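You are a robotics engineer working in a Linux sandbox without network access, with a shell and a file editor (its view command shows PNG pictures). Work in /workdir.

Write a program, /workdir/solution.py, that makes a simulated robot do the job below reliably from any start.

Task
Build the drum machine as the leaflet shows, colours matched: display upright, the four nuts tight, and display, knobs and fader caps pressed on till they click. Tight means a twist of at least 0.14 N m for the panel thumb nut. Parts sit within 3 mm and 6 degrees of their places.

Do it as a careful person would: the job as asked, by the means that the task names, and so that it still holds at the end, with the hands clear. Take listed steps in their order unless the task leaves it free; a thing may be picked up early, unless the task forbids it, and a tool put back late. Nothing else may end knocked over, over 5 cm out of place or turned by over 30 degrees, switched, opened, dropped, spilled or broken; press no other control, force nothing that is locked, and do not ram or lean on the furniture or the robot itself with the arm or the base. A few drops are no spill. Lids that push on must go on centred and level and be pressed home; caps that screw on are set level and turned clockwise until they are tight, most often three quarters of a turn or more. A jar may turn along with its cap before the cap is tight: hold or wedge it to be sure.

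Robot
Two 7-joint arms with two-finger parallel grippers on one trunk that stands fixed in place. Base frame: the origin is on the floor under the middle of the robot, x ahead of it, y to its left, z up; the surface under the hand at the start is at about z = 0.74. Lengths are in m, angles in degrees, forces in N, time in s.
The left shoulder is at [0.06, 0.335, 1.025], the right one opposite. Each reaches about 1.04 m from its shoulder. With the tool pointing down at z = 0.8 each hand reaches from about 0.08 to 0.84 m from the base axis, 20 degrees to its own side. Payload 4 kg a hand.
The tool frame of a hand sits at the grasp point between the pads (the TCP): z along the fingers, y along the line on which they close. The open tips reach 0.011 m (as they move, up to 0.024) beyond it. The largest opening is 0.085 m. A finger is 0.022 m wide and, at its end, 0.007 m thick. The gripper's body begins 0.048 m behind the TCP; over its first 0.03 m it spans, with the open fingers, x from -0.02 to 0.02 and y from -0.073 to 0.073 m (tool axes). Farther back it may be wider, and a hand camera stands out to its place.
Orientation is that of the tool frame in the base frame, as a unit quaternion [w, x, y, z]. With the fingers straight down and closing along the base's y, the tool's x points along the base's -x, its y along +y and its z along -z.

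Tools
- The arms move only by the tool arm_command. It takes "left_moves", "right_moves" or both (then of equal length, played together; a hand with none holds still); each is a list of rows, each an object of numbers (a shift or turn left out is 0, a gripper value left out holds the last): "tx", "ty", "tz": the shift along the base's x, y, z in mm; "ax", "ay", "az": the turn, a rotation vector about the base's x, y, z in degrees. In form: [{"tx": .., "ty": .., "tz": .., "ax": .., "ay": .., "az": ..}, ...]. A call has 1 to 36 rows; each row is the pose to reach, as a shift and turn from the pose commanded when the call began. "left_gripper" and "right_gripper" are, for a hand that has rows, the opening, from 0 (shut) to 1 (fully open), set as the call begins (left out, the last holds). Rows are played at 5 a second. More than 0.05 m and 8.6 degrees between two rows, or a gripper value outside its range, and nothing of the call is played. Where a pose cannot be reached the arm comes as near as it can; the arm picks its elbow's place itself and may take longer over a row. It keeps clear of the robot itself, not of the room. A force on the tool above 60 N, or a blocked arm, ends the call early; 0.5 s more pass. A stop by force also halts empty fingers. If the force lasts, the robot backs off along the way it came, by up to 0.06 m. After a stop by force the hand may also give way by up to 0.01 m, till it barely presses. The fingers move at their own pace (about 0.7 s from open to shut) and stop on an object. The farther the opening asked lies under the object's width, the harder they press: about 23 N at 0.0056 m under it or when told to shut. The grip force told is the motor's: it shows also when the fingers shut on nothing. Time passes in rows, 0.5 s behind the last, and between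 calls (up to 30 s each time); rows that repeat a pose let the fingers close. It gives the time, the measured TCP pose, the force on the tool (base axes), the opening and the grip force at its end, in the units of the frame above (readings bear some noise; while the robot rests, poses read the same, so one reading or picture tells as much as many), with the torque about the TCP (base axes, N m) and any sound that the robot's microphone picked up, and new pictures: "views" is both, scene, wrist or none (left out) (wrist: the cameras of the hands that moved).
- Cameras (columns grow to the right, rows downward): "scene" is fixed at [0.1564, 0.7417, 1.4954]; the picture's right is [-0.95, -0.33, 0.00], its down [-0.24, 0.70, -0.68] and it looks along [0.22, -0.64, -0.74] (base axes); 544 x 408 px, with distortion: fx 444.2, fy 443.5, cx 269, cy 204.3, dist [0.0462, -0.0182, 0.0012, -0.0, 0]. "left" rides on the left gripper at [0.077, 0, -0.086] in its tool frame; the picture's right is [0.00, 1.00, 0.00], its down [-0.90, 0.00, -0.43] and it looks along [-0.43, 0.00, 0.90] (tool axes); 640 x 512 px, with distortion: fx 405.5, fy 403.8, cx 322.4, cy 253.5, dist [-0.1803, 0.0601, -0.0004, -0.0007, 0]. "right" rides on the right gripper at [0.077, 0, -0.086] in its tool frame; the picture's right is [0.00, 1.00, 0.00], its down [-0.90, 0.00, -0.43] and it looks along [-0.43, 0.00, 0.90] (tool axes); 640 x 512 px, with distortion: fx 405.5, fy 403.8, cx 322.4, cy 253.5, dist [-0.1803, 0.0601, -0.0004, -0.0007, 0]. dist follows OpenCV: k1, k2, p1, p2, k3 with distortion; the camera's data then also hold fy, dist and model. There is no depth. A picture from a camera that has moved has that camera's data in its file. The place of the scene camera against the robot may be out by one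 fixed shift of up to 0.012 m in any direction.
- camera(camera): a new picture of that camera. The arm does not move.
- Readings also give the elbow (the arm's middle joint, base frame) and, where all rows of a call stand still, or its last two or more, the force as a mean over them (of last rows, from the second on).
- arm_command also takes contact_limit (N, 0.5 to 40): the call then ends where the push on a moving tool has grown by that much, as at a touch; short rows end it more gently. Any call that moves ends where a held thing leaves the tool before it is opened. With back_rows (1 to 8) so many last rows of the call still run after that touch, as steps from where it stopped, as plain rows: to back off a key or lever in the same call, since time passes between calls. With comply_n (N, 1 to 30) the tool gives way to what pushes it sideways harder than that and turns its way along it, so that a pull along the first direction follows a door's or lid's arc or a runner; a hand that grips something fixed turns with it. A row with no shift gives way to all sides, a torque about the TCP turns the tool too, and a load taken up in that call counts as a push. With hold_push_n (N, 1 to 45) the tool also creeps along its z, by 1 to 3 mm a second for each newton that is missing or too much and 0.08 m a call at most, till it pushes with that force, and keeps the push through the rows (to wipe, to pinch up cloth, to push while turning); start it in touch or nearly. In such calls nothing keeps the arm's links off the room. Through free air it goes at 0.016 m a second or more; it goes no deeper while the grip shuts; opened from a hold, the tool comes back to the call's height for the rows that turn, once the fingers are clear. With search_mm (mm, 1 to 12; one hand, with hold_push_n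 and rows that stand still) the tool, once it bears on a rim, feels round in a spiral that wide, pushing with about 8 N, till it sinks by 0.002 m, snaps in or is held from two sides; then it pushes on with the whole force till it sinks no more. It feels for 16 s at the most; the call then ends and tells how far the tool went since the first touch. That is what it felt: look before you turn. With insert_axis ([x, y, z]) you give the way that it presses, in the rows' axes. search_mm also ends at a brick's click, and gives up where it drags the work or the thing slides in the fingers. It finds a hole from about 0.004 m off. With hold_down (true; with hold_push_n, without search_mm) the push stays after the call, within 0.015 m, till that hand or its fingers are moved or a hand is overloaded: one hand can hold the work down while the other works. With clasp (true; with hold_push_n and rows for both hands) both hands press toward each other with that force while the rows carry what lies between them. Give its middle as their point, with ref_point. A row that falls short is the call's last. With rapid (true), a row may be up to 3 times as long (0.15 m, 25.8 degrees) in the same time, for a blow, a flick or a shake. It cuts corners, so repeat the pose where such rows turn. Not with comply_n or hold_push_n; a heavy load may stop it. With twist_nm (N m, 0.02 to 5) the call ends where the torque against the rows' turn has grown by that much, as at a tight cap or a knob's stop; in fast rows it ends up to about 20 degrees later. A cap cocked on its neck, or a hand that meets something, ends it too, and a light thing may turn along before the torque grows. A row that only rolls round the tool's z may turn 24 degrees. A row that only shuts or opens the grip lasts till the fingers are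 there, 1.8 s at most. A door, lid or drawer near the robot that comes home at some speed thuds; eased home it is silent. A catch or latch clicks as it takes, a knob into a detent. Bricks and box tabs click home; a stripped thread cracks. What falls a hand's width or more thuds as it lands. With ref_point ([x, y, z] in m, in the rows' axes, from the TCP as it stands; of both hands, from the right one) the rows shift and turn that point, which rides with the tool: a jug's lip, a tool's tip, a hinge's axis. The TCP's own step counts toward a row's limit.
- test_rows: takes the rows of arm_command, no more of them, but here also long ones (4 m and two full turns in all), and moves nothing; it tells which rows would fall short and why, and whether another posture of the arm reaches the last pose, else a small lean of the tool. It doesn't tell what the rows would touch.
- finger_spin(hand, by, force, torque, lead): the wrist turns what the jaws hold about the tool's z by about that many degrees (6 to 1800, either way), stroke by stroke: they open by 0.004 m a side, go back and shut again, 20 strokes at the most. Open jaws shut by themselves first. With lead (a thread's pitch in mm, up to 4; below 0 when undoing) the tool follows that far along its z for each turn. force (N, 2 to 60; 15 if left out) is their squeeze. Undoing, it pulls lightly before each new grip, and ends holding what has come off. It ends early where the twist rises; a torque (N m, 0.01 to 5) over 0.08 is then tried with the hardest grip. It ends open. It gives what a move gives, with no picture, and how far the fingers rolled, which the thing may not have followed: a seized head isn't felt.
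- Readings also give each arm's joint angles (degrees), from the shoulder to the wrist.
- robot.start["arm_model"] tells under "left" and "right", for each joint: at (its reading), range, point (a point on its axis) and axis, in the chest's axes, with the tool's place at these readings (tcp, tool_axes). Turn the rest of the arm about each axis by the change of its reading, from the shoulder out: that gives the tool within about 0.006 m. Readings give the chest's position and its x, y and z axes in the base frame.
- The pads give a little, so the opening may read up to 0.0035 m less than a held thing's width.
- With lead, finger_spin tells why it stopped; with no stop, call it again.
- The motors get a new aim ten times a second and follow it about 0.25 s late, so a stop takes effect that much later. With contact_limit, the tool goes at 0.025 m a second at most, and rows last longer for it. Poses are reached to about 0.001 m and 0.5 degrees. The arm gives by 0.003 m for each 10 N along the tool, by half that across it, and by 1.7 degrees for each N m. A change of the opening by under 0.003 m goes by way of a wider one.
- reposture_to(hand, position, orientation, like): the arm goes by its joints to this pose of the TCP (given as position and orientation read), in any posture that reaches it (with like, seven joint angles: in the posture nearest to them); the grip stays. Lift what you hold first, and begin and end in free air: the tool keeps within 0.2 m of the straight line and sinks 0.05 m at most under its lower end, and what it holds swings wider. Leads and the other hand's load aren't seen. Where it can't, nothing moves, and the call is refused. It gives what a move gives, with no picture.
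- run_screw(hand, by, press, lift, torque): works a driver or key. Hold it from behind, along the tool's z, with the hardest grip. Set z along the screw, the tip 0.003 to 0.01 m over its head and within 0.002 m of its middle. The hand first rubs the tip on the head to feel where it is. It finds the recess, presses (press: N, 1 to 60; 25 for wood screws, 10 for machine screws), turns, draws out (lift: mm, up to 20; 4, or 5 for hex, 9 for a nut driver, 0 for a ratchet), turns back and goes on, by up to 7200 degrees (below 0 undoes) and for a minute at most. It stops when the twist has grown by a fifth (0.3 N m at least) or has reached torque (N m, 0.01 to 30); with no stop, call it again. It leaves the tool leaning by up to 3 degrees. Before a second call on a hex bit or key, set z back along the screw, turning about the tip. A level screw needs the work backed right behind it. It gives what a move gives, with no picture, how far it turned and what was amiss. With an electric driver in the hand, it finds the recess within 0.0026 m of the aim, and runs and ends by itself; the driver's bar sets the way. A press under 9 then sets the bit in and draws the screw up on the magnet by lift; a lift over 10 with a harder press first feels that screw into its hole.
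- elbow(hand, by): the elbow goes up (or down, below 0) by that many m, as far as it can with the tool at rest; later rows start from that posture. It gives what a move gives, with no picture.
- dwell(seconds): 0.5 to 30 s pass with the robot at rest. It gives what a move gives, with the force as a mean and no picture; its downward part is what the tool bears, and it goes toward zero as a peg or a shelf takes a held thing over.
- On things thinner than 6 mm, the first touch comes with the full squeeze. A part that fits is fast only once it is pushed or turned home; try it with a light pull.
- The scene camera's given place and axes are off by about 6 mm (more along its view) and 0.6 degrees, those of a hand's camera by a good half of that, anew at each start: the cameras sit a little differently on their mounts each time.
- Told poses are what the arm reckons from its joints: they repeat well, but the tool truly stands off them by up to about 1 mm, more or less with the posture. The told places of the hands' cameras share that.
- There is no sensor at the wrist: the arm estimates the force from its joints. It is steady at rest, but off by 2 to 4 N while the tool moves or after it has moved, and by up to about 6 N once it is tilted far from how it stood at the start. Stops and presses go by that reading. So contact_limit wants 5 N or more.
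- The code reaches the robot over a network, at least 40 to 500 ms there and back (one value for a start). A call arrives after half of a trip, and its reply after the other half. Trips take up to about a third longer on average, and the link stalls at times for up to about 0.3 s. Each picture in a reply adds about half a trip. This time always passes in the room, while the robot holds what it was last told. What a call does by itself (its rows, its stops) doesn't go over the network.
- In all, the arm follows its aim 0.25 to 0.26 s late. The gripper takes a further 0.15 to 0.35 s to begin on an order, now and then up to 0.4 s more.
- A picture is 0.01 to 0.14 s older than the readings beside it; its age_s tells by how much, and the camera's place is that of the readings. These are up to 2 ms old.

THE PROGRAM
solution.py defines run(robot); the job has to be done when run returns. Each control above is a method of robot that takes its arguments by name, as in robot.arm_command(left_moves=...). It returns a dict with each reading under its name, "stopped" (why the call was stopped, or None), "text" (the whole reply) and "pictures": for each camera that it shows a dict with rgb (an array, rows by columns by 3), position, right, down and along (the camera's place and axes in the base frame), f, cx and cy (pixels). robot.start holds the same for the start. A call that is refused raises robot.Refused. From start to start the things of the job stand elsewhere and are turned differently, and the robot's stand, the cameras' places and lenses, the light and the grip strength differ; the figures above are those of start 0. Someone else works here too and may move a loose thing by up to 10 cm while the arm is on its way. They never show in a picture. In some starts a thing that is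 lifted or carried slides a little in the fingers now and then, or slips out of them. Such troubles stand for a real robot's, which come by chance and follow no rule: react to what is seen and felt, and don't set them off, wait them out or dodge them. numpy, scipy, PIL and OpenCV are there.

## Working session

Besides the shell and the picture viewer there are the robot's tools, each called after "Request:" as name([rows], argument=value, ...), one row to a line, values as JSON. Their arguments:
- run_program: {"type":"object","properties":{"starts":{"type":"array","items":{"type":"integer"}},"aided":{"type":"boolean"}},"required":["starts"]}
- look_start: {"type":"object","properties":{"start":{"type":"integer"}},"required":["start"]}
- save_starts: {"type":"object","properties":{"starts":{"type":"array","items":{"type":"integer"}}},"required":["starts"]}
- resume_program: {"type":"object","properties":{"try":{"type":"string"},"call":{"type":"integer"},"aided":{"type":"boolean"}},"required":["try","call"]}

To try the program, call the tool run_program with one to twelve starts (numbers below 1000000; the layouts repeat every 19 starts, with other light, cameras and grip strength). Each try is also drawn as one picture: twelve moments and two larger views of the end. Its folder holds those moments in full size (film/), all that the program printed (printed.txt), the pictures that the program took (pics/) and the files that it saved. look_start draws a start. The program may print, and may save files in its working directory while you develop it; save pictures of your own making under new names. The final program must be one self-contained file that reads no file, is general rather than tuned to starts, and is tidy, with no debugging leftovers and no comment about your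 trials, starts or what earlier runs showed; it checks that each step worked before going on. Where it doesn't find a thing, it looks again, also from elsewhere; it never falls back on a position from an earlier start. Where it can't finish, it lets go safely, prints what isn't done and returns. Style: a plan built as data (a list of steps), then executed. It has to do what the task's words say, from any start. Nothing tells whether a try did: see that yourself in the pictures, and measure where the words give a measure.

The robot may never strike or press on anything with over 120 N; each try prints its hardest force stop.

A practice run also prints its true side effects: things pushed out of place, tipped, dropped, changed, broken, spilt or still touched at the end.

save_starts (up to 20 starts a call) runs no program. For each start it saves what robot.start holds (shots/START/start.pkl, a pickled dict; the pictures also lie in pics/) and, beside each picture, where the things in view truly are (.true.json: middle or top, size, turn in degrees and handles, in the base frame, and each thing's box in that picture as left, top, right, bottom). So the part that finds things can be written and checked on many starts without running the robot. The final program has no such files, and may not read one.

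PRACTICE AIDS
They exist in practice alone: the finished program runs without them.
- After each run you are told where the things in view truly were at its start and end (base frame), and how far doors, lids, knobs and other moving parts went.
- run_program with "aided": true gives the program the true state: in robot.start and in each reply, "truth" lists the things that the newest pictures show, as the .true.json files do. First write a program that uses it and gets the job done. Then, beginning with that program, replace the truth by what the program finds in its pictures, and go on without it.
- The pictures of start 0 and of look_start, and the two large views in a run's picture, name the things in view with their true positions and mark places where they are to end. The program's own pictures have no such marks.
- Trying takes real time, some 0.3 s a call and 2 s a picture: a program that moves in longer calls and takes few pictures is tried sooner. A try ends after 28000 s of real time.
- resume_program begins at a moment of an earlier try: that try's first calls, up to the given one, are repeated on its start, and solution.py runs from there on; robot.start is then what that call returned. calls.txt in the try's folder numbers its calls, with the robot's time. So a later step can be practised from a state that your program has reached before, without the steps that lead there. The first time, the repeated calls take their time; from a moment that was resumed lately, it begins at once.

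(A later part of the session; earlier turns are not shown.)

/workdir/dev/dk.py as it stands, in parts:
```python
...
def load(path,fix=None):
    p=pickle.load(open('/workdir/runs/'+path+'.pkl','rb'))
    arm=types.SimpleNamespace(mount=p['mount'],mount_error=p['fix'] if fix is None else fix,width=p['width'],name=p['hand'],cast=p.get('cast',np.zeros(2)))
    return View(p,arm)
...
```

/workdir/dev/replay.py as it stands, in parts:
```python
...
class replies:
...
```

```bash
cd /workdir; ls runs | tail -12; cut -c1-230 runs/020_start10/log.txt | sed -n 1,140p
```

```text
019_start15
019_start2
019_start4
019_start5
019_start6
019_start7
019_start8
019_start9
020_start0
020_start10
020_start3
020_start8
[0 #0] STEP survey the bench
[46 #11] STEP calibrate the right camera
[71 #16]   cam [-2.4, -0.9, 2.2, 0.5, -0.1, 0.3]
[71 #16] STEP calibrate the left camera
[98 #22]   cam [2.4, 1.0, 4.2, -0.4, -0.2, -0.2]
[98 #22] STEP spot the small parts
[98 #22]   case [681.6, -9.4, 748.7] hd-89.5 t0.0 stock 19: k20@465,177 k16@432,-152 k15@483,-101 k15@485,-265 r35@524,178 r32@579,355 r26@447,177 r20@472,-351 o35@535,115 o34@474,275 y34@453,341 y34@480,70 y20@522,-150 y18@470,19
[98 #22] STEP bring the case within reach
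[109 #24]     seen 2v at [540, -23, 758]: 1.95 e0.75 blue knob [538, -23, 758] t0 | 1.54 e0.82 blue knob [538, -23, 756] t180
[115 #26]     seen 2v at [535, 115, 758]: 1.74 e0.74 orange pad [533, 115, 759] t0 | 1.74 e0.74 orange pad [533, 115, 759] t0
[122 #28]     seen 2v at [522, -150, 758]: 1.95 e0.76 yellow knob [521, -149, 756] t0 | 1.40 e0.82 yellow knob [521, -149, 755] t179
[127 #29]     sight_loose s0.77 [-0.1, -0.0, -0.0] hd-1.9 t0.0
[132 #31]     grasped w0.018
[144 #37]     sight_loose s0.76 [0.4, 0.0, -0.0] hd0.2 t0.0
[149 #39]     grasped w0.026
[162 #45]     sight_deck s0.71 [-0.9, -1.4, -1.5] hd-0.0 t0.0
[166 #47]     grasped w0.0029
[184 #53]     measure s0.80 [-1.9, 4.7, -0.9] hd0.6 t0.0
[184 #53] !! SETBACK the case is still too far away
[192 #54]     sight_loose s0.76 [0.2, 0.1, 0.0] hd-2.3 t0.0
[196 #56]     grasped w0.018
[208 #62]     sight_deck s0.59 [-1.7, 0.1, -0.8] hd0.1 t0.0
[213 #64]     grasped w0.0033
[229 #70]     measure s0.75 [-1.6, 5.3, -0.2] hd0.9 t0.0
[229 #70] STEP find the front of the case
[242 #74]   lettering True
[242 #74] STEP put the board in place
[251 #77]     measure s0.73 [0.1, -0.1, -0.1] hd-0.0 t0.0
[251 #77]   plan  board [700, 280, 775] t0: left seat cost0.3 w0.057/0.065 lean0
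[256 #78]     sight_loose s0.80 [-0.3, -0.0, -0.0] hd0.0 t0.1
[261 #80]     grasped w0.0572
[266 #82]     in_hand s0.66 [0.1, -0.8, 0.2] hd0.1 t0.1
[266 #82]     in_hand s0.66 [0.1, -0.8, 3.2] hd0.1 t0.1
[267 #83]     in_hand s0.67 [0.1, -0.8, 0.3] hd0.1 t0.1
[267 #83]     in_hand s0.67 [0.1, -0.8, 3.3] hd0.1 t0.1
[269 #84]     arm_comma left {'contact_limit': 9} [621.4, -0.9, 810.9] F [-0.8, -1.1, -1.1] w 0.0572 ["stopped in row 4 (left hand): the force on the tool changed by as much as was asked; the commanded pose now lies on the row's l
[271 #85]     arm_comma left {'contact_limit': 9} [620.9, -1.3, 805.8] F [-2.2, -1.5, -1.6] w 0.0572 ["stopped in row 5 (left hand): the force on the tool changed by as much as was asked; the commanded pose now lies on the row's l
[281 #86]     arm_comma left {'hold_push_n': 10, 'search_mm': 3} [617.6, 0.3, 783.0] F [-1.2, -0.6, 0.3] w 0.0568 ['the left tool went since the first touch: [-0.0032, 0.0015, -0.0028]', 'stopped in row 8 (left hand): it sank and 
[281 #86]     lowered True [-0.9, -2.4, 0.7] hd-0.1 t1.3 F[-1.2, -0.6, 0.3]
[295 #91]     measure s0.76 [-0.6, -2.3, 0.7] hd0.1 t0.1
[295 #91] !! SETBACK the board is not in its place
[303 #94]     measure s0.73 [-0.1, -1.5, 0.3] hd0.0 t0.0
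[303 #94] STEP put the rear red pad in place
[312 #96]     seen 2v at [579, 355, 758]: 1.62 e0.62 red pad [578, 356, 759] t0 | 0.90 e0.32 red pad [577, 357, 757] t138
[312 #96]   plan red pad [578, 356, 759] t0: left seat cost0.2 w0.026/0.034 lean0
[316 #97]     sight_loose s0.55 [-0.1, -0.2, 0.0] hd-0.1 t0.0
[320 #99]     grasped w0.026
[325 #101]     in_hand s0.64 [-0.0, 1.8, -1.6] hd0.0 t0.3
[325 #101]     in_hand s0.48 [0.0, -0.4, 0.8] hd0.0 t0.5
[325 #101]     sight_deck s0.77 [0.1, 0.7, 0.3] hd-0.1 t0.0
[328 #102]     arm_comma left {'contact_limit': 9} [616.7, 64.1, 800.4] F [-1.3, 0.9, 0.2] w 0.026 ["stopped in row 10 (left hand): the force on the tool changed by as much as was asked; the commanded pose now lies on the row's li
[329 #103]     arm_comma left {'contact_limit': 9} [617.1, 64.2, 800.0] F [-1.4, 0.0, 0.9] w 0.026 ["stopped in row 2 (left hand): the force on the tool changed by as much as was asked; the commanded pose now lies on the row's lin
[333 #104]     arm_comma left {'hold_push_n': 10, 'search_mm': 3} [617.2, 64.9, 794.1] F [-0.1, -0.8, 1.4] w 0.026 ['the left tool went since the first touch: [0.0003, 0.0006, -0.0056]', 'stopped in row 8 (left hand): it sank and 
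[333 #104]     lowered True [0.6, -0.8, 0.2] hd-0.0 t0.4 F[-0.1, -0.8, 1.4]
[336 #106]     check s0.55 [0.1, -0.8, 0.1] hd0.3 t0.0
[336 #106] STEP put the rear orange pad in place
[344 #108]     seen 2v at [540, 246, 760]: 1.68 e0.67 orange pad [541, 246, 759] t0 | 1.42 e0.49 orange pad [541, 246, 758] t3
[344 #108]   plan orange pad [541, 246, 759] t0: left seat cost0.3 w0.026/0.034 lean0
[350 #109]     sight_loose s0.66 [0.2, 0.2, -0.0] hd0.0 t0.0
[354 #111]     grasped w0.026
[359 #113]     in_hand s0.65 [0.0, 2.2, -1.3] hd0.0 t0.1
[359 #113]     in_hand s0.45 [0.0, 0.6, 1.1] hd0.0 t2.9
[359 #113]     sight_deck s0.78 [1.0, 0.7, 0.1] hd-0.0 t0.0
[362 #114]     arm_comma left {'contact_limit': 9} [618.8, 19.4, 799.7] F [-1.3, -1.0, 1.1] w 0.026 ["stopped in row 11 (left hand): the force on the tool changed by as much as was asked; the commanded pose now lies on the row's l
[366 #116]     arm_comma left {'hold_push_n': 10, 'search_mm': 3} [618.1, 19.9, 794.3] F [-0.1, -0.3, 0.9] w 0.026 ['the left tool went since the first touch: [-0.0008, 0.0008, -0.005]', 'stopped in row 8 (left hand): it sank and 
[366 #116]     lowered True [-0.1, -1.3, 0.3] hd-0.0 t1.3 F[-0.1, -0.3, 0.9]
[369 #118]     check s0.75 [0.1, -0.2, -0.0] hd1.2 t0.0
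[369 #118] STEP put the rear yellow pad in place
[377 #120]     seen 2v at [480, 70, 757]: 1.74 e0.74 yellow pad [479, 71, 759] t0 | 0.86 e0.28 yellow pad [479, 69, 755] t44
[377 #120]   plan yellow pad [479, 71, 759] t0: left seat cost0.3 w0.026/0.034 lean0
[383 #121]     sight_loose s0.78 [-0.2, 0.1, 0.0] hd-0.2 t0.0
[388 #123]     grasped w0.026
[392 #125]     in_hand s0.72 [0.0, 0.6, -0.4] hd-0.0 t0.4
[392 #125]     in_hand s0.49 [-0.0, 0.9, 1.7] hd-0.0 t6.1
[392 #125]     sight_deck s0.76 [0.1, -0.0, -0.1] hd0.1 t0.0
[412 #127]     arm_comma left {'hold_push_n': 10, 'search_mm': 3} [619.6, -20.8, 793.4] F [-5.5, 0.4, 4.4] w 0.026 ['the left tool went since the first touch: [-0.0003, 0.0025, -0.0001]']
[412 #127]     lowered True [-0.5, 2.4, -0.5] hd0.2 t0.6 F[-5.5, 0.4, 4.4]
[415 #129]     check s0.78 [0.0, 2.3, -0.3] hd0.5 t0.0
[423 #131]     seen 2v at [620, -23, 773]: 1.77 e0.76 yellow pad [620, -21, 773] t0 | 0.96 e0.43 yellow pad [619, -22, 768] t151
[423 #131] STEP put the front red pad in place
[431 #133]     seen 2v at [524, 178, 758]: 1.69 e0.68 red pad [522, 179, 759] t0 | 1.69 e0.68 red pad [522, 179, 759] t0
[431 #133]   plan red pad [522, 179, 759] t0: left seat cost0.3 w0.026/0.034 lean0
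[436 #134]     sight_loose s0.72 [0.1, -0.1, 0.0] hd-0.1 t0.0
[440 #136]     grasped w0.026
[444 #138]     in_hand s0.58 [0.2, -0.0, -0.8] hd0.0 t1.1
[444 #138]     in_hand s0.58 [0.2, -0.0, 2.2] hd0.0 t1.1
[444 #138]     sight_deck s0.71 [-1.8, 0.2, 0.1] hd0.0 t0.0
[447 #139]     lowered True [0.4, 0.2, 0.1] hd-0.2 t0.2 F[-0.7, -2.3, 1.1]
[450 #141]     check s0.78 [-0.1, 0.3, 0.6] hd0.6 t0.0
[450 #141] STEP put the front orange pad in place
[460 #143]     seen 2v at [474, 275, 755]: 1.63 e0.62 orange pad [475, 275, 759] t0 | 1.00 e0.40 orange pad [474, 274, 752] t151
[460 #143]   plan orange pad [475, 275, 759] t0: none
[468 #145]     seen 2v at [487, 275, 758]: 
[477 #148]   plan orange pad [475, 275, 759] t0: left seat cost1.7 w0.026/0.034 lean0
[482 #149]     sight_loose s0.82 [0.3, -0.0, 0.0] hd-0.2 t0.0
[486 #151]     grasped w0.026
[491 #153]     in_hand s0.73 [-2.2, -0.0, -1.2] hd0.0 t0.9
[491 #153]     in_hand s0.44 [-0.6, 0.0, 0.6] hd0.0 t2.6
[491 #153]     sight_deck s0.78 [-0.4, 0.4, -0.3] hd-0.0 t0.0
[494 #154]     arm_comma left {'contact_limit': 9} [576.4, 21.1, 799.7] F [-1.9, -0.1, 0.9] w 0.026 ["stopped in row 10 (left hand): the force on the tool changed by as much as was asked; the commanded pose now lies on the row's l
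[496 #155]     arm_comma left {'contact_limit': 9} [576.4, 21.1, 799.9] F [-2.3, -0.1, 1.5] w 0.026 ["stopped in row 2 (left hand): the force on the tool changed by as much as was asked; the commanded pose now lies on the row's li
[498 #156]     arm_comma left {'hold_push_n': 10, 'search_mm': 3} [575.4, 21.3, 794.2] F [-1.3, -0.3, 0.0] w 0.026 ['the left tool went since the first touch: [-0.0006, 0.0005, -0.0056]', 'stopped in row 8 (left hand): it sank and
[498 #156]     lowered True [0.2, 0.0, 0.5] hd-0.6 t0.1 F[-1.3, -0.3, 0.0]
[502 #158]     check s0.84 [-0.2, 0.3, 0.1] hd-0.3 t0.0
[502 #158] STEP put the front yellow pad in place
[511 #160]     seen 2v at [452, 343, 750]: 1.52 e0.51 yellow pad [451, 343, 755] t17 | 1.48 e0.48 yellow pad [451, 343, 755] t15
[511 #160]   plan yellow pad [451, 343, 755] t17: left seat cost3.7 w0.026/0.034 lean17
[515 #162]     reposture left  [443.3, 343.6, 901.2] F [-1.8, -0.8, -0.9] w 0.0851 []
[517 #163]     sight_loose s0.73 [-0.0, -0.5, 0.0] hd-0.1 t0.0
[521 #165]     grasped w0.0264
[528 #168]     reposture left  [576.5, -23.0, 896.3] F [-0.5, 0.3, -0.4] w 0.026 []
[530 #169]     in_hand s0.69 [0.0, -1.1, -1.3] hd0.0 t0.2
[530 #169]     in_hand s0.59 [-0.0, 1.1, 1.5] hd0.0 t4.9
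[530 #169]     sight_deck s0.80 [0.3, -0.8, -0.2] hd-0.0 t0.0
[533 #170]     arm_comma left {'contact_limit': 9} [575.5, -22.8, 798.3] F [-2.4, -0.2, 0.8] w 0.026 ["stopped in row 11 (left hand): the force on the tool changed by as much as was asked; the commanded pose now lies on the row's 
[534 #171]     lowered True [0.4, 0.3, 1.3] hd-0.5 t0.3 F[-3.5, 0.2, 3.5]
[537 #173]     check s0.75 [-0.2, 0.9, 0.2] hd-0.2 t0.0
[537 #173] STEP put the display in place
[553 #176]     seen 2v at [458, 180, 750]: 1.90 e0.70  display [452, 178, 753] t18 | 1.60 e0.61  display [452, 178, 753] t18
[553 #176]   plan  display [452, 178, 753] t18: right seat cost0.8 w0.022/0.030 lean18
[558 #177]     sight_loose s0.72 [0.2, -0.3, 0.0] hd0.2 t0.1
[563 #179]     grasped w0.022
[576 #182]     reposture right  [673.6, -73.2, 896.7] F [-0.1, 0.4, -0.4] w 0.022 []
[578 #183]     in_hand s0.81 [0.0, -0.6, -0.5] hd0.0 t1.1
[578 #183]     in_hand s0.70 [-0.8, -0.6, 1.8] hd0.0 t2.4
[578 #183]     sight_deck s0.80 [0.8, -0.3, 0.1] hd-0.6 t0.0
[581 #184]     arm_comma right {'contact_limit': 9} [673.7, -75.0, 797.3] F [1.0, 0.8, 3.3] w 0.022 ["stopped in row 9 (right hand): the force on the tool changed by as much as was asked; the commanded pose now lies on the row's l
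[588 #186]     arm_comma right {'hold_push_n': 10, 'search_mm': 3} [673.3, -74.5, 792.0] F [-0.4, 0.0, 1.8] w 0.022 ['the right tool went since the first touch: [-0.0003, -0.0001, -0.0053]', 'heard: snap', 'stopped in row 8 (right
[588 #186]     lowered True [0.3, 0.8, 1.2] hd-0.3 t0.7 F[-0.4, 0.0, 1.8]
[591 #188] STEP put the panel in place
[602 #191]     measure s0.79 [-0.4, -1.3, -0.2] hd0.1 t0.0
[602 #191]   plan  panel [697, -300, 776] t0: right seat cost0.4 w0.016/0.024 lean0
[609 #192]     sight_loose s0.88 [-0.0, -0.2, 0.0] hd0.0 t0.1
[613 #194]     grasped w0.0152
[618 #196]     in_hand s0.78 [0.4, 1.4, -0.1] hd-0.1 t0.1
[618 #196]     in_hand s0.78 [0.4, 1.4, 2.9] hd-0.1 t0.1
[619 #197]     in_hand s0.78 [0.4, 1.4, -0.1] hd-0.1 t0.1
[619 #197]     in_hand s0.78 [0.4, 1.4, 2.9] hd-0.1 t0.1
[622 #198]     lowered True [-0.9, -0.8, 14.3] hd-0.1 t0.1 F[-2.5, 0.1, 3.8]
[637 #203]     measure s0.87 [-1.1, -0.3, 14.3] hd-0.2 t0.1
```

```bash
cd /workdir && cut -c1-260 runs/020_start10/log.txt | sed -n 141,330p | grep -v "in_hand\|sight_loose"
```

```text
[647 #206]     arm_comma right {'hold_push_n': 8} [649.6, -4.4, 801.5] F [-1.7, 0.3, 8.0] w 0.0 []
[658 #210]     measure s0.90 [1.1, 0.2, -14.0] hd0.3 t0.1
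[658 #210] STEP put the rear left nut in place
[674 #213]     seen 2v at [795, 60, 754]: 1.89 e0.70 yellow nut [794, 60, 754] t3 | 1.71 e0.58 yellow nut [794, 60, 754] t7
[674 #213]   plan yellow nut [794, 60, 754] t0: left stage [512.0, 166.0, 749.2] hd-15.0 t0.0 cost1.1 w0.019/0.028 lean15
[685 #216]     grasped w0.0185
[702 #223]     seen 2v at [512, 166, 756]: 1.84 e0.72 yellow nut [512, 167, 754] t2 | 1.82 e0.72 yellow nut [512, 167, 754] t2
[702 #223]   plan yellow nut [512, 167, 754] t0: left seat cost0.1 w0.019/0.027 lean0
[711 #226]     grasped w0.0196
[716 #228]     sight_deck s0.87 [0.4, 1.7, 0.8] hd0.5 t0.0
[719 #229]     arm_comma left {'contact_limit': 9} [696.6, 108.0, 813.3] F [-0.7, -0.7, 0.8] w 0.0196 ["stopped in row 10 (left hand): the force on the tool changed by as much as was asked; the commanded pose now lies on the row's line, as far along as t"]
[720 #230]     arm_comma left {'contact_limit': 9} [696.8, 107.6, 813.2] F [-1.4, -0.1, 0.7] w 0.0196 ["stopped in row 3 (left hand): the force on the tool changed by as much as was asked; the commanded pose now lies on the row's line, as far along as th"]
[725 #231]     arm_comma left {'hold_push_n': 10, 'search_mm': 3} [693.3, 107.6, 806.4] F [1.0, -0.6, 0.8] w 0.0196 ['the left tool went since the first touch: [-0.0038, -0.0004, -0.0066]', 'stopped in row 8 (left hand): it sank and bears again, or is held fro
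[725 #231]     lowered True [-0.5, -0.2, 1.5] hd0.1 t0.7 F[1.0, -0.6, 0.8]
[728 #233]     check s0.76 [-0.9, -0.3, 2.6] hd3.3 t0.0
[728 #233] STEP secure the rear left nut
[731 #234]     sight_deck s0.90 [0.2, -0.1, -0.0] hd-0.0 t0.0
[736 #236]     grasped w0.0185
[799 #237]     finger_sp left  [693.6, 107.7, 806.0] F [-0.3, -1.3, 1.1] w 0.0284 ['fingers rolled: 900.0', 'strokes: 6']
[858 #238]     finger_sp left  [692.9, 107.7, 803.7] F [-1.4, -0.1, 0.0] w 0.0284 ['fingers rolled: 720.0', 'strokes: 5']
[922 #239]     finger_sp left  [693.4, 107.5, 802.0] F [-0.4, -1.4, 0.2] w 0.0284 ['fingers rolled: 553.0', 'strokes: 6', 'stopped: the twist at the wrist rose to the torque asked for']
[924 #241] STEP put the front left nut in place
[934 #243]     seen 2v at [471, 21, 755]: 1.94 e0.75 yellow nut [470, 20, 754] t3 | 1.64 e0.50 yellow nut [470, 21, 755] t13
[934 #243]   plan yellow nut [470, 20, 754] t0: left seat cost0.0 w0.019/0.027 lean0
[941 #246]     grasped w0.0185
[946 #248]     sight_deck s0.90 [-1.7, -0.0, -0.4] hd0.1 t0.0
[948 #249]     arm_comma left {'contact_limit': 9} [551.1, 104.3, 813.5] F [-0.8, -0.1, 1.5] w 0.0185 ["stopped in row 9 (left hand): the force on the tool changed by as much as was asked; the commanded pose now lies on the row's line, as far along as th"]
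[950 #250]     arm_comma left {'contact_limit': 9} [551.4, 103.9, 813.8] F [-0.8, 0.2, 0.9] w 0.0185 ["stopped in row 2 (left hand): the force on the tool changed by as much as was asked; the commanded pose now lies on the row's line, as far along as th"]
[953 #251]     arm_comma left {'hold_push_n': 10, 'search_mm': 3} [549.8, 104.0, 808.2] F [-0.4, -0.7, 0.9] w 0.0185 ['the left tool went since the first touch: [-0.0016, 0.0001, -0.0054]', 'stopped in row 8 (left hand): it sank and bears again, or is held fro
[953 #251]     lowered True [-0.2, -0.2, 3.6] hd-0.1 t0.3 F[-0.4, -0.7, 0.9]
[956 #253]     check s0.76 [-0.9, -0.1, 2.2] hd2.5 t0.0
[956 #253] STEP secure the front left nut
[959 #254]     sight_deck s0.86 [0.4, -0.1, -0.0] hd-0.1 t0.0
[963 #256]     grasped w0.0196
[1026 #257]     finger_sp left  [549.9, 103.7, 806.4] F [0.4, -0.8, 0.4] w 0.0297 ['fingers rolled: 900.0', 'strokes: 6']
[1098 #258]     finger_sp left  [549.0, 104.0, 806.4] F [-0.1, -0.2, 0.1] w 0.0288 ['fingers rolled: 900.0', 'strokes: 6']
[1139 #259]     finger_sp left  [549.2, 104.3, 806.4] F [-0.9, -1.7, -0.1] w 0.0288 ['fingers rolled: 366.0', 'strokes: 4', 'stopped: the twist at the wrist rose to the torque asked for']
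[1142 #261] STEP put the front right nut in place
[1151 #263]     seen 2v at [512, -190, 758]: 1.98 e0.79 yellow knob [512, -191, 757] t1 | 1.46 e0.88 yellow knob [512, -191, 755] t179
[1158 #265]     seen 2v at [445, -229, 749]: 1.88 e0.74 yellow nut [444, -228, 745] t2 | 1.83 e0.72 yellow nut [445, -228, 745] t3
[1158 #265]   plan yellow nut [444, -228, 745] t0: left seat cost0.3 w0.019/0.027 lean0
[1167 #268]     grasped w0.0185
[1171 #270]     sight_deck s0.85 [0.3, -2.5, 0.1] hd0.1 t0.0
[1174 #271]     lowered True [-0.3, 0.5, 4.0] hd-0.2 t0.2 F[0.9, 0.0, 2.5]
[1177 #273]     check s0.74 [1.8, 0.8, 1.1] hd6.9 t0.0
[1177 #273] STEP secure the front right nut
[1180 #274]     sight_deck s0.75 [0.0, 0.1, -0.3] hd-0.1 t0.0
[1184 #276]     grasped w0.0185
[1244 #277]     finger_sp left  [555.0, -119.9, 805.8] F [0.4, -1.5, -0.5] w 0.0284 ['fingers rolled: 770.0', 'strokes: 5']
[1316 #278]     finger_sp left  [555.5, -120.0, 805.3] F [-0.1, -1.7, -0.6] w 0.0288 ['fingers rolled: 900.0', 'strokes: 6']
[1370 #279]     finger_sp left  [555.0, -119.7, 804.4] F [-1.5, -1.6, -0.6] w 0.0288 ['fingers rolled: 515.0', 'strokes: 5', 'stopped: the twist at the wrist rose to the torque asked for']
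[1373 #281] STEP put the rear right nut in place
[1390 #284]     seen 2v at [804, 15, 749]: 1.81 e0.63 yellow nut [804, 14, 748] t48 | 1.32 e0.39 yellow knob [804, 15, 751] t21
[1390 #284]   plan yellow nut [804, 14, 748] t48: left stage [517.6, 170.0, 760.3] hd90.0 t90.0 cost1.7 w0.019/0.028 lean19
[1408 #288]     grasped w0.0185
[1433 #296]     seen 2v at [524, 170, 760]: 1.69 e0.60 yellow nut [524, 170, 757] t91 | 1.24 e0.28 yellow nut [525, 170, 758] t96
[1433 #296]   plan yellow nut [524, 170, 757] t91: right stage [505.6, 170.0, 758.9] hd90.0 t90.0 cost0.5 w0.019/0.028 lean1
[1440 #299]     grasped w0.0185
[1457 #306]     seen 2v at [512, 170, 759]: 1.78 e0.65 yellow nut [512, 171, 757] t91 | 1.28 e0.27 yellow nut [513, 171, 758] t95
[1457 #306]   plan yellow nut [512, 171, 757] t91: left stage [512.0, 170.0, 752.9] hd-30.0 t0.0 cost1.4 w0.019/0.028 lean38
[1473 #310]     grasped w0.0185
[1502 #318]     seen 2v at [512, 170, 759]: 1.81 e0.66 yellow nut [513, 171, 755] t4 | 1.78 e0.63 yellow nut [513, 171, 755] t5
[1502 #318]   plan yellow nut [513, 171, 755] t0: right seat cost0.2 w0.019/0.027 lean0
[1510 #321]     grasped w0.0185
[1515 #323]     sight_deck s0.92 [0.8, 0.7, -0.3] hd-0.6 t0.0
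[1518 #324]     lowered True [0.5, 0.2, 5.5] hd0.2 t0.2 F[-0.4, 0.3, 3.8]
[1521 #326]     check s0.63 [0.4, 0.4, 5.8] hd-1.2 t0.0
[1529 #328]     seen 2v at [699, -117, 783]: 1.06 e0.26 yellow nut [699, -117, 788] t109 | 0.98 e0.34 yellow nut [700, -118, 789] t61
[1533 #329]     seen 3v at [699, -117, 783]: 1.37 e0.71 yellow nut [699, -117, 788] t1 | 1.21 e0.53 yellow nut [699, -116, 788] t9
[1533 #329] STEP secure the rear right nut
[1536 #330]     sight_deck s0.84 [-0.3, 0.4, 0.3] hd0.1 t0.0
[1541 #332]     grasped w0.0196
[1604 #333]     finger_sp right  [699.9, -116.9, 804.9] F [1.0, 1.1, -0.1] w 0.0293 ['fingers rolled: 900.0', 'strokes: 6']
[1667 #334]     finger_sp right  [700.6, -116.8, 803.1] F [1.3, 0.1, -1.1] w 0.0284 ['fingers rolled: 880.0', 'strokes: 6']
[1719 #335]     finger_sp right  [699.4, -116.9, 802.2] F [0.9, 0.5, 0.2] w 0.0284 ['fingers rolled: 429.0', 'strokes: 5', 'stopped: the twist at the wrist rose to the torque asked for']
[1721 #337] STEP put the red knob in place
[1731 #339]     seen 2v at [472, -351, 756]: 1.96 e0.76 red knob [472, -352, 758] t1 | 1.58 e0.82 red knob [472, -352, 756] t179
[1731 #339]   plan red knob [472, -352, 758] t0: right stage [504.0, -146.0, 749.2] hd30.0 t0.0 cost0.6 w0.018/0.026 lean0
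[1742 #342]     grasped w0.0172
[1768 #350]     seen 2v at [504, -146, 758]: 1.95 e0.76 red knob [504, -145, 757] t0 | 1.49 e0.82 red knob [504, -145, 756] t180
[1768 #350]   plan red knob [504, -145, 757] t0: left seat cost0.0 w0.018/0.026 lean0
[1776 #353]     grasped w0.018
[1781 #355]     sight_deck s0.88 [0.2, 0.8, 0.3] hd0.5 t0.0
[1784 #356]     lowered True [1.1, 0.9, 0.9] hd0.2 t0.1 F[-2.1, -2.1, 2.3]
[1786 #357]     arm_comma left {'hold_push_n': 13} [669.3, 70.1, 806.0] F [-6.7, -1.6, 12.2] w 0.018 ['heard: snap']
[1790 #359] STEP put the yellow knob in place
[1790 #359]   plan yellow knob [512, -191, 757] t0: left seat cost0.6 w0.018/0.026 lean0
[1798 #362]     grasped w0.0172
[1803 #364]     sight_deck s0.93 [-0.2, -0.2, -0.3] hd-0.0 t0.0
[1806 #365]     lowered True [-0.1, -0.2, 0.8] hd-0.3 t0.1 F[0.6, -1.8, 2.3]
[1808 #366]     arm_comma left {'hold_push_n': 13} [669.9, 35.1, 805.8] F [-4.9, 0.4, 12.8] w 0.0172 ['heard: snap']
[1812 #368] STEP put the green knob in place
[1827 #371]     seen 2v at [422, -341, 749]: 1.91 e0.74 green knob [425, -342, 749] t1 | 1.44 e0.79 green knob [425, -342, 747] t179
[1827 #371]   plan green knob [425, -342, 749] t0: right seat cost0.8 w0.018/0.026 lean0
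[1836 #374]     grasped w0.0172
[1842 #376]     sight_deck s0.89 [0.3, -0.8, -0.2] hd-0.5 t0.0
[1845 #377]     lowered True [0.4, -0.0, 3.1] hd-0.0 t0.1 F[0.0, 0.3, 1.1]
[1847 #378]     arm_comma right {'hold_push_n': 13} [670.7, 0.8, 806.7] F [-4.9, -1.6, 12.7] w 0.0172 ['heard: snap']
[1851 #380] STEP put the blue knob in place
[1857 #382]     seen 2v at [505, -25, 758]: 1.89 e0.72 blue knob [505, -26, 758] t0 | 1.50 e0.74 blue knob [505, -26, 756] t180
[1857 #382]   plan blue knob [505, -26, 758] t0: right seat cost0.4 w0.018/0.026 lean0
[1866 #385]     grasped w0.0176
[1870 #387]     sight_deck s0.88 [-0.2, 0.1, -0.3] hd0.0 t0.0
[1873 #388]     lowered True [-0.1, -0.2, 2.1] hd-0.3 t0.3 F[0.6, -0.8, 1.1]
[1876 #389]     arm_comma right {'hold_push_n': 13} [671.3, -33.8, 806.0] F [-3.7, -3.3, 12.1] w 0.0176 ['heard: snap']
[1879 #391] STEP put the left fader cap in place
[1887 #393]     seen 2v at [482, -102, 758]: 1.93 e0.80  fader cap [483, -101, 756] t1 | 1.93 e0.80  fader cap [483, -101, 756] t1
[1887 #393]   plan  fader cap [483, -101, 756] t0: right seat cost0.3 w0.020/0.028 lean0
[1897 #396]     grasped w0.02
[1901 #398]     sight_deck s0.84 [0.0, 0.1, 0.9] hd-0.1 t0.0
[1904 #399]     lowered True [0.6, -0.1, 2.8] hd-0.2 t0.3 F[0.8, -1.3, 1.5]
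[1906 #400]     arm_comma right {'hold_push_n': 15} [586.1, -54.0, 805.7] F [-2.9, -3.0, 14.0] w 0.02 ['heard: snap']
[1910 #402] STEP put the middle fader cap in place
[1918 #404]     seen 2v at [430, -153, 749]: 2.04 e0.82  fader cap [431, -152, 747] t0 | 2.03 e0.82  fader cap [431, -152, 747] t0
[1918 #404]   plan  fader cap [431, -152, 747] t0: right seat cost0.4 w0.020/0.028 lean0
[1925 #407]     grasped w0.02
[1930 #409]     sight_deck s0.88 [-0.3, -0.0, -0.6] hd0.1 t0.0
[1933 #410]     lowered True [-0.8, -0.1, 2.9] hd0.0 t0.2 F[0.3, 1.1, 1.1]
[1935 #411]     arm_comma right {'hold_push_n': 15} [614.6, -75.0, 806.1] F [-3.3, -1.2, 13.9] w 0.02 ['heard: snap']
[1938 #413] STEP put the right fader cap in place
[1946 #415]     seen 2v at [479, -265, 758]: 1.94 e0.83  fader cap [485, -265, 756] t1 | 1.73 e0.83  fader cap [485, -265, 756] t179
[1946 #415]   plan  fader cap [485, -265, 756] t0: right seat cost0.1 w0.020/0.028 lean0
[1954 #418]     grasped w0.02
[1958 #420]     sight_deck s0.82 [0.4, 0.2, 0.5] hd-0.0 t0.0
[1961 #421]     arm_comma right {'contact_limit': 9} [599.4, -94.6, 814.0] F [2.5, 0.9, 1.1] w 0.02 ["stopped in row 10 (right hand): the force on the tool changed by as much as was asked; the commanded pose now lies on the row's line, as far along as "]
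[1963 #422]     arm_comma right {'contact_limit': 9} [599.1, -94.4, 814.0] F [0.6, 1.4, 0.4] w 0.02 ["stopped in row 3 (right hand): the force on the tool changed by as much as was asked; the commanded pose now lies on the row's line, as far along as t"]
[1967 #423]     arm_comma right {'hold_push_n': 10, 'search_mm': 3} [598.8, -96.7, 805.4] F [0.6, 0.9, 0.1] w 0.02 ['the right tool went since the first touch: [-0.0007, -0.0022, -0.0084]', 'heard: snap', 'stopped in row 8 (right hand): it sank and bears again
[1967 #423]     lowered True [-0.6, -0.1, 0.3] hd0.4 t0.6 F[0.6, 0.9, 0.1]
[1976 #426] END cpu 41
```

```bash
cd /workdir && for s in 3 8 0; do echo "=== $s"; grep -n -i -B2 -A9 "left the tool\|slipped" runs/020_start$s/log.txt | cut -c1-250 | head -62; done; python3 - <<'E'
import pickle
st=pickle.load(open('/workdir/shots/0/start.pkl','rb')); print(st['arm_model']['left']['range'],st['arm_model']['right']['range'])
E
```

```text
=== 3
86-[324 #104]     in_hand s0.43 [-0.4, 1.6, -6.1] hd0.0 t8.9
87-[324 #104]     in_hand s0.58 [-0.5, 1.1, -2.1] hd-0.0 t0.2
88:[324 #104] !! SETBACK the pad has slipped in the fingers
89-[331 #107]     arm_comma left {'contact_limit': 9} [381.7, 299.2, 783.8] F [-0.9, -0.4, 0.4] w 0.026 ["stopped in row 8 (left hand): the force on the tool changed by as much as was asked; the commanded pose now lies on the row's line, as far along
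90-[332 #108]     arm_comma left {'contact_limit': 9} [381.7, 299.2, 783.8] F [0.3, -0.3, 0.5] w 0.026 ["stopped in row 1 (left hand): the force on the tool changed by as much as was asked; the commanded pose now lies on the row's line, as far along 
91-[342 #112]     seen 2v at [382, 299, 759]: 1.53 e0.53 yellow pad [382, 300, 759] t0 | 0.97 e0.38 yellow pad [381, 298, 754] t144
92-[342 #112]   plan yellow pad [382, 300, 759] t0: left seat cost1.6 w0.026/0.034 lean0
93-[345 #113]     sight_loose s0.53 [-0.3, -0.2, 0.0] hd-0.2 t0.0
94-[349 #115]     grasped w0.026
95-[354 #117]     in_hand s0.54 [0.5, -1.2, -1.0] hd0.0 t1.2
96-[354 #117]     in_hand s0.35 [0.5, -1.6, 1.4] hd0.0 t7.0
97-[354 #117]     sight_deck s0.61 [-0.7, 0.0, 1.0] hd0.4 t0.0
--
111-[423 #140]     sight_loose s0.54 [-0.1, 0.0, 0.5] hd0.0 t0.1
112-[427 #142]     grasped w0.0361
113:[437 #145]     reposture right  [419.0, 1.9, 895.1] F [-1.6, -0.5, 0.1] w 0.0 ['heard: thud', 'stopped (right hand): the held thing left the tool; the commanded pose is now the measured one']
114-[441 #147]     arm_comma right {'contact_limit': 9} [418.6, 2.4, 789.0] F [0.4, -1.5, 2.7] w 0.0 ["stopped in row 7 (right hand): the force on the tool changed by as much as was asked; the commanded pose now lies on the row's line, as far along a
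115-[442 #148]     arm_comma right {'contact_limit': 9} [418.5, 2.5, 788.9] F [-0.4, -1.2, 2.0] w 0.0 ["stopped in row 3 (right hand): the force on the tool changed by as much as was asked; the commanded pose now lies on the row's line, as far along 
116-[453 #152]     seen 2v at [412, 14, 761]: 1.81 e0.58  display [400, 18, 757] t4 | 1.53 e0.56  display [400, 18, 757] t2
117-[453 #152]   plan  display [400, 18, 757] t0: right seat cost0.3 w0.022/0.030 lean0
118-[458 #153]     sight_loose s0.69 [-0.0, -0.2, -0.0] hd-0.1 t0.0
119-[462 #155]     grasped w0.022
120-[466 #157]     in_hand s0.66 [-0.4, -0.1, -1.1] hd-0.0 t0.2
121-[466 #157]     in_hand s0.74 [-0.4, -0.1, 0.9] hd-0.0 t1.7
122-[466 #157]     sight_deck s0.75 [0.7, 0.5, -1.1] hd-0.3 t0.0
=== 8
14-[129 #27]     sight_loose s0.76 [0.1, -0.5, 0.1] hd0.0 t0.2
15-[135 #29]     grasped w0.0571
16:[141 #31]     arm_comma left  [595.2, 220.6, 836.0] F [0.8, 0.8, 0.7] w 0.0 ['stopped in row 19 (left hand): the held thing left the tool; the commanded pose is now the measured one']
17:[141 #31] !! SETBACK stopped in row 19 (left hand): the held thing left the tool; the commanded pose is now the measured one
18-[154 #35]     measure s0.06 [0.5, 0.0, -0.3] hd0.3 t2.1
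19-[210 #48]     measure s0.62 [-0.6, 1.3, 1.2] hd-0.0 t0.1
20-[219 #51]     measure s0.61 [-1.4, 0.5, -0.5] hd-0.2 t0.0
21-[219 #51]   plan  board [584, 282, 790] t19: left seat cost0.3 w0.057/0.065 lean19
22-[223 #52]     sight_loose s0.69 [0.0, -0.1, -1.0] hd-0.1 t0.2
23-[229 #54]     grasped w0.0571
24-[235 #56]     in_hand s0.60 [-0.4, -0.7, -0.1] hd0.0 t0.0
25-[235 #56]     in_hand s0.60 [-0.4, -0.7, 2.9] hd0.0 t0.0
26-[237 #57]     in_hand s0.60 [-0.4, -0.7, -0.1] hd0.0 t0.1
--
66-[398 #101]     sight_loose s0.67 [1.4, 1.1, -0.5] hd1.1 t0.5
67-[403 #103]     grasped w0.026
68:[408 #105]     arm_comma right  [504.3, 171.2, 840.8] F [1.7, -2.8, -1.1] w 0.0 ['stopped in row 12 (right hand): the held thing left the tool; the commanded pose is now the measured one']
69:[408 #105] !! SETBACK stopped in row 12 (right hand): the held thing left the tool; the commanded pose is now the measured one
70-[430 #111]     seen 2v at [442, 250, 758]: 1.77 e0.76 red pad [441, 251, 758] t0 | 1.06 e0.43 red pad [441, 251, 757] t14
71-[430 #111]   plan red pad [441, 251, 758] t0: left seat cost0.9 w0.026/0.034 lean0
72-[442 #113]     sight_loose s0.60 [-1.3, 1.6, 0.0] hd-0.7 t0.0
73-[448 #115]     grasped w0.026
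74-[453 #117]     in_hand s0.55 [0.5, -0.3, -0.1] hd-0.0 t1.6
75-[453 #117]     in_hand s0.48 [0.4, -0.2, 3.0] hd-0.0 t0.7
76-[453 #117]     sight_deck s0.66 [0.3, -1.3, -0.1] hd0.1 t0.0
77-[465 #119]     arm_comma left {'hold_push_n': 10, 'search_mm': 3} [636.8, 53.1, 794.1] F [-0.8, 4.0, 1.5] w 0.026 ['the left tool went since the first touch: [-0.0029, 0.0017, -0.0047]', 'stopped in row 8 (left hand): it sank and bears again, or i
78-[465 #119]     lowered True [1.5, 1.8, -0.3] hd0.4 t1.4 F[-0.8, 4.0, 1.5]
=== 0
70-[306 #85]     in_hand s0.48 [0.1, -1.1, -0.9] hd-0.0 t8.3
71-[306 #85]     in_hand s0.38 [0.1, -1.5, 1.8] hd0.0 t2.2
72:[306 #85] !! SETBACK the pad has slipped in the fingers
73-[323 #92]     seen 2v at [432, 428, 760]: 1.65 e0.65 yellow pad [432, 428, 760] t0 | 0.93 e0.35 yellow pad [433, 427, 754] t146
74-[323 #92]   plan yellow pad [432, 428, 760] t0: left seat cost0.2 w0.026/0.034 lean0
75-[329 #93]     sight_loose s0.67 [-0.2, -0.3, -0.0] hd-0.2 t0.0
76-[334 #95]     grasped w0.0259
77-[339 #97]     in_hand s0.75 [0.1, 2.4, -1.5] hd-0.0 t0.4
78-[339 #97]     in_hand s0.42 [0.1, 0.6, 0.8] hd-0.0 t3.4
79-[339 #97]     sight_deck s0.73 [0.1, 1.5, -0.2] hd0.0 t0.0
80-[342 #98]     arm_comma left {'contact_limit': 9} [525.5, 21.7, 801.4] F [-1.7, 0.4, 1.8] w 0.0259 ["stopped in row 10 (left hand): the force on the tool changed by as much as was asked; the commanded pose now lies on the row's line, as far along 
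81-[344 #99]     arm_comma left {'contact_limit': 9} [525.3, 22.0, 801.3] F [-2.4, 2.2, 0.3] w 0.0259 ["stopped in row 2 (left hand): the force on the tool changed by as much as was asked; the commanded pose now lies on the row's line, as far along a
[[-175.0, 175.0], [-126.0, 126.0], [-175.0, 175.0], [2.0, 145.0], [-175.0, 175.0], [-117.0, 117.0], [-175.0, 175.0]] [[-175.0, 175.0], [-126.0, 126.0], [-175.0, 175.0], [2.0, 145.0], [-175.0, 175.0], [-117.0, 117.0], [-175.0, 175.0]]
```

```bash
cd /workdir && python3 - <<'E'
import pickle,numpy as np
for s in (0,3,8,10):
    f=open(f'runs/020_start{s}/replies.pkl','rb'); R=[]
    while True:
        try: R.append(pickle.load(f))
        except EOFError: break
    for h in ('left','right'):
        v=[r[h+'_finger_force'] for r in R if not isinstance(r,str) and r[h+'_grip_width']<0.06 and r[h+'_finger_force']>5]
        print(s,h,len(v),np.round(np.percentile(v,[5,50,95]),1) if v else None)
    if s==10:
        for n in (237,239,259,279,335,357,358,359,206,207): print(n,[l for l in R[n]['text'].split('\n') if ('torque' in l or 'force' in l or 'joint' in l or 'position' in l) and l.startswith('right' if n in(335,206,207) else 'left')])
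E
```

```text
0 left 132 [13.4 22.6 23.3]
0 right 10 [22.5 22.7 23.1]
3 left 49 [27.2 27.8 28.3]
3 right 25 [21.8 27.9 28.2]
8 left 37 [19.4 21.8 22.3]
8 right 4 [17.4 19.7 21.9]
10 left 98 [35.1 35.8 36.3]
10 right 56 [28.  35.8 36.3]
237 ['left_position: [0.6936, 0.1077, 0.806]', 'left_contact_force: [-0.3, -1.3, 1.1]', 'left_mean force: [-0.54, -1.65, 1.02]', 'left_ft_torque: [0.23, -0.05, -0.11]', 'left_finger_force: 0.0', 'left_joint angles: [9.1, 65.8, -30.9, 46.2, 28.8, 73.2, 161.5]']
239 ['left_position: [0.6934, 0.1075, 0.802]', 'left_contact_force: [-0.4, -1.4, 0.2]', 'left_mean force: [-0.69, -1.34, 0.1]', 'left_ft_torque: [0.12, -0.02, -0.09]', 'left_finger_force: 0.2', 'left_joint angles: [17.6, 63.0, -3.8, 46.7, 2.9, 70.2, 20.0]']
259 ['left_position: [0.5492, 0.1043, 0.8064]', 'left_contact_force: [-0.9, -1.7, -0.1]', 'left_mean force: [-0.7, -1.66, 0.09]', 'left_ft_torque: [0.26, -0.11, -0.14]', 'left_finger_force: 0.1', 'left_joint angles: [4.1, 51.2, -36.9, 85.1, 34.7, 54.6, 108.4]']
279 ['left_position: [0.555, -0.1197, 0.8044]', 'left_contact_force: [-1.5, -1.6, -0.6]', 'left_mean force: [-1.18, -1.84, -0.64]', 'left_ft_torque: [0.19, -0.24, -0.24]', 'left_finger_force: 0.1', 'left_joint angles: [34.6, 64.4, -21.8, 46.4, 19.9, 72.1, 90.8]']
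335 ['right_position: [0.6994, -0.1169, 0.8022]', 'right_contact_force: [0.9, 0.5, 0.2]', 'right_mean force: [1.01, 0.19, 0.1]', 'right_ft_torque: [-0.11, 0.12, 0.03]', 'right_finger_force: 0.0', 'right_joint angles: [18.3, 64.4, 0.5, 43.3, -0.8, 73.3, -14.2]']
357 ['left_position: [0.6693, 0.0701, 0.806]', 'left_contact_force: [-6.7, -1.6, 12.2]', 'left_mean force: [-6.05, -1.33, 11.09]', 'left_ft_torque: [0.29, 0.36, -0.08]', 'left_finger_force: 35.7', 'left_joint angles: [19.8, 61.9, -9.1, 48.9, 8.6, 69.8, -74.3]', "left joints allow a turn about the tool's z of: [270.0, -120.0]"]
358 ['left_position: [0.6692, 0.0702, 0.806]', 'left_contact_force: [0.0, -2.0, 0.8]', 'left_mean force: [-0.04, -2.55, 0.74]', 'left_ft_torque: [0.15, 0.07, -0.09]', 'left_finger_force: 0.0', 'left_joint angles: [19.8, 61.8, -9.1, 49.3, 8.6, 69.6, -74.4]', "left joints allow a turn about the tool's z of: [270.0, -120.0]"]
359 ['left_position: [0.67, 0.0704, 0.8493]', 'left_contact_force: [-1.5, -2.5, -0.2]', 'left_mean force: [-1.41, -2.17, 0.4]', 'left_ft_torque: [0.39, -0.21, -0.31]', 'left_finger_force: 0.0', 'left_joint angles: [19.9, 59.3, -9.0, 46.3, 8.1, 74.9, -73.9]', "left joints allow a turn about the tool's z of: [270.0, -110.0]"]
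206 ['right_position: [0.6496, -0.0044, 0.8015]', 'right_contact_force: [-1.7, 0.3, 8.0]', 'right_mean force: [-0.66, 0.68, 4.29]', 'right_ft_torque: [-0.23, 0.03, 0.11]', 'right_finger_force: 26.2', 'right_joint angles: [15.6, 70.1, -46.4, 44.4, 44.3, 77.9, 134.2]', "right joints allow a turn about the tool's z of: [340.0, -40.0]"]
207 ['right_position: [0.6493, -0.0046, 0.8475]', 'right_contact_force: [0.6, -0.2, 0.1]', 'right_ft_torque: [-0.07, 0.16, -0.07]', 'right_finger_force: 27.4', 'right_joint angles: [16.2, 67.1, -46.8, 41.5, 42.7, 82.7, 135.7]', "right joints allow a turn about the tool's z of: [330.0, -40.0]"]
```

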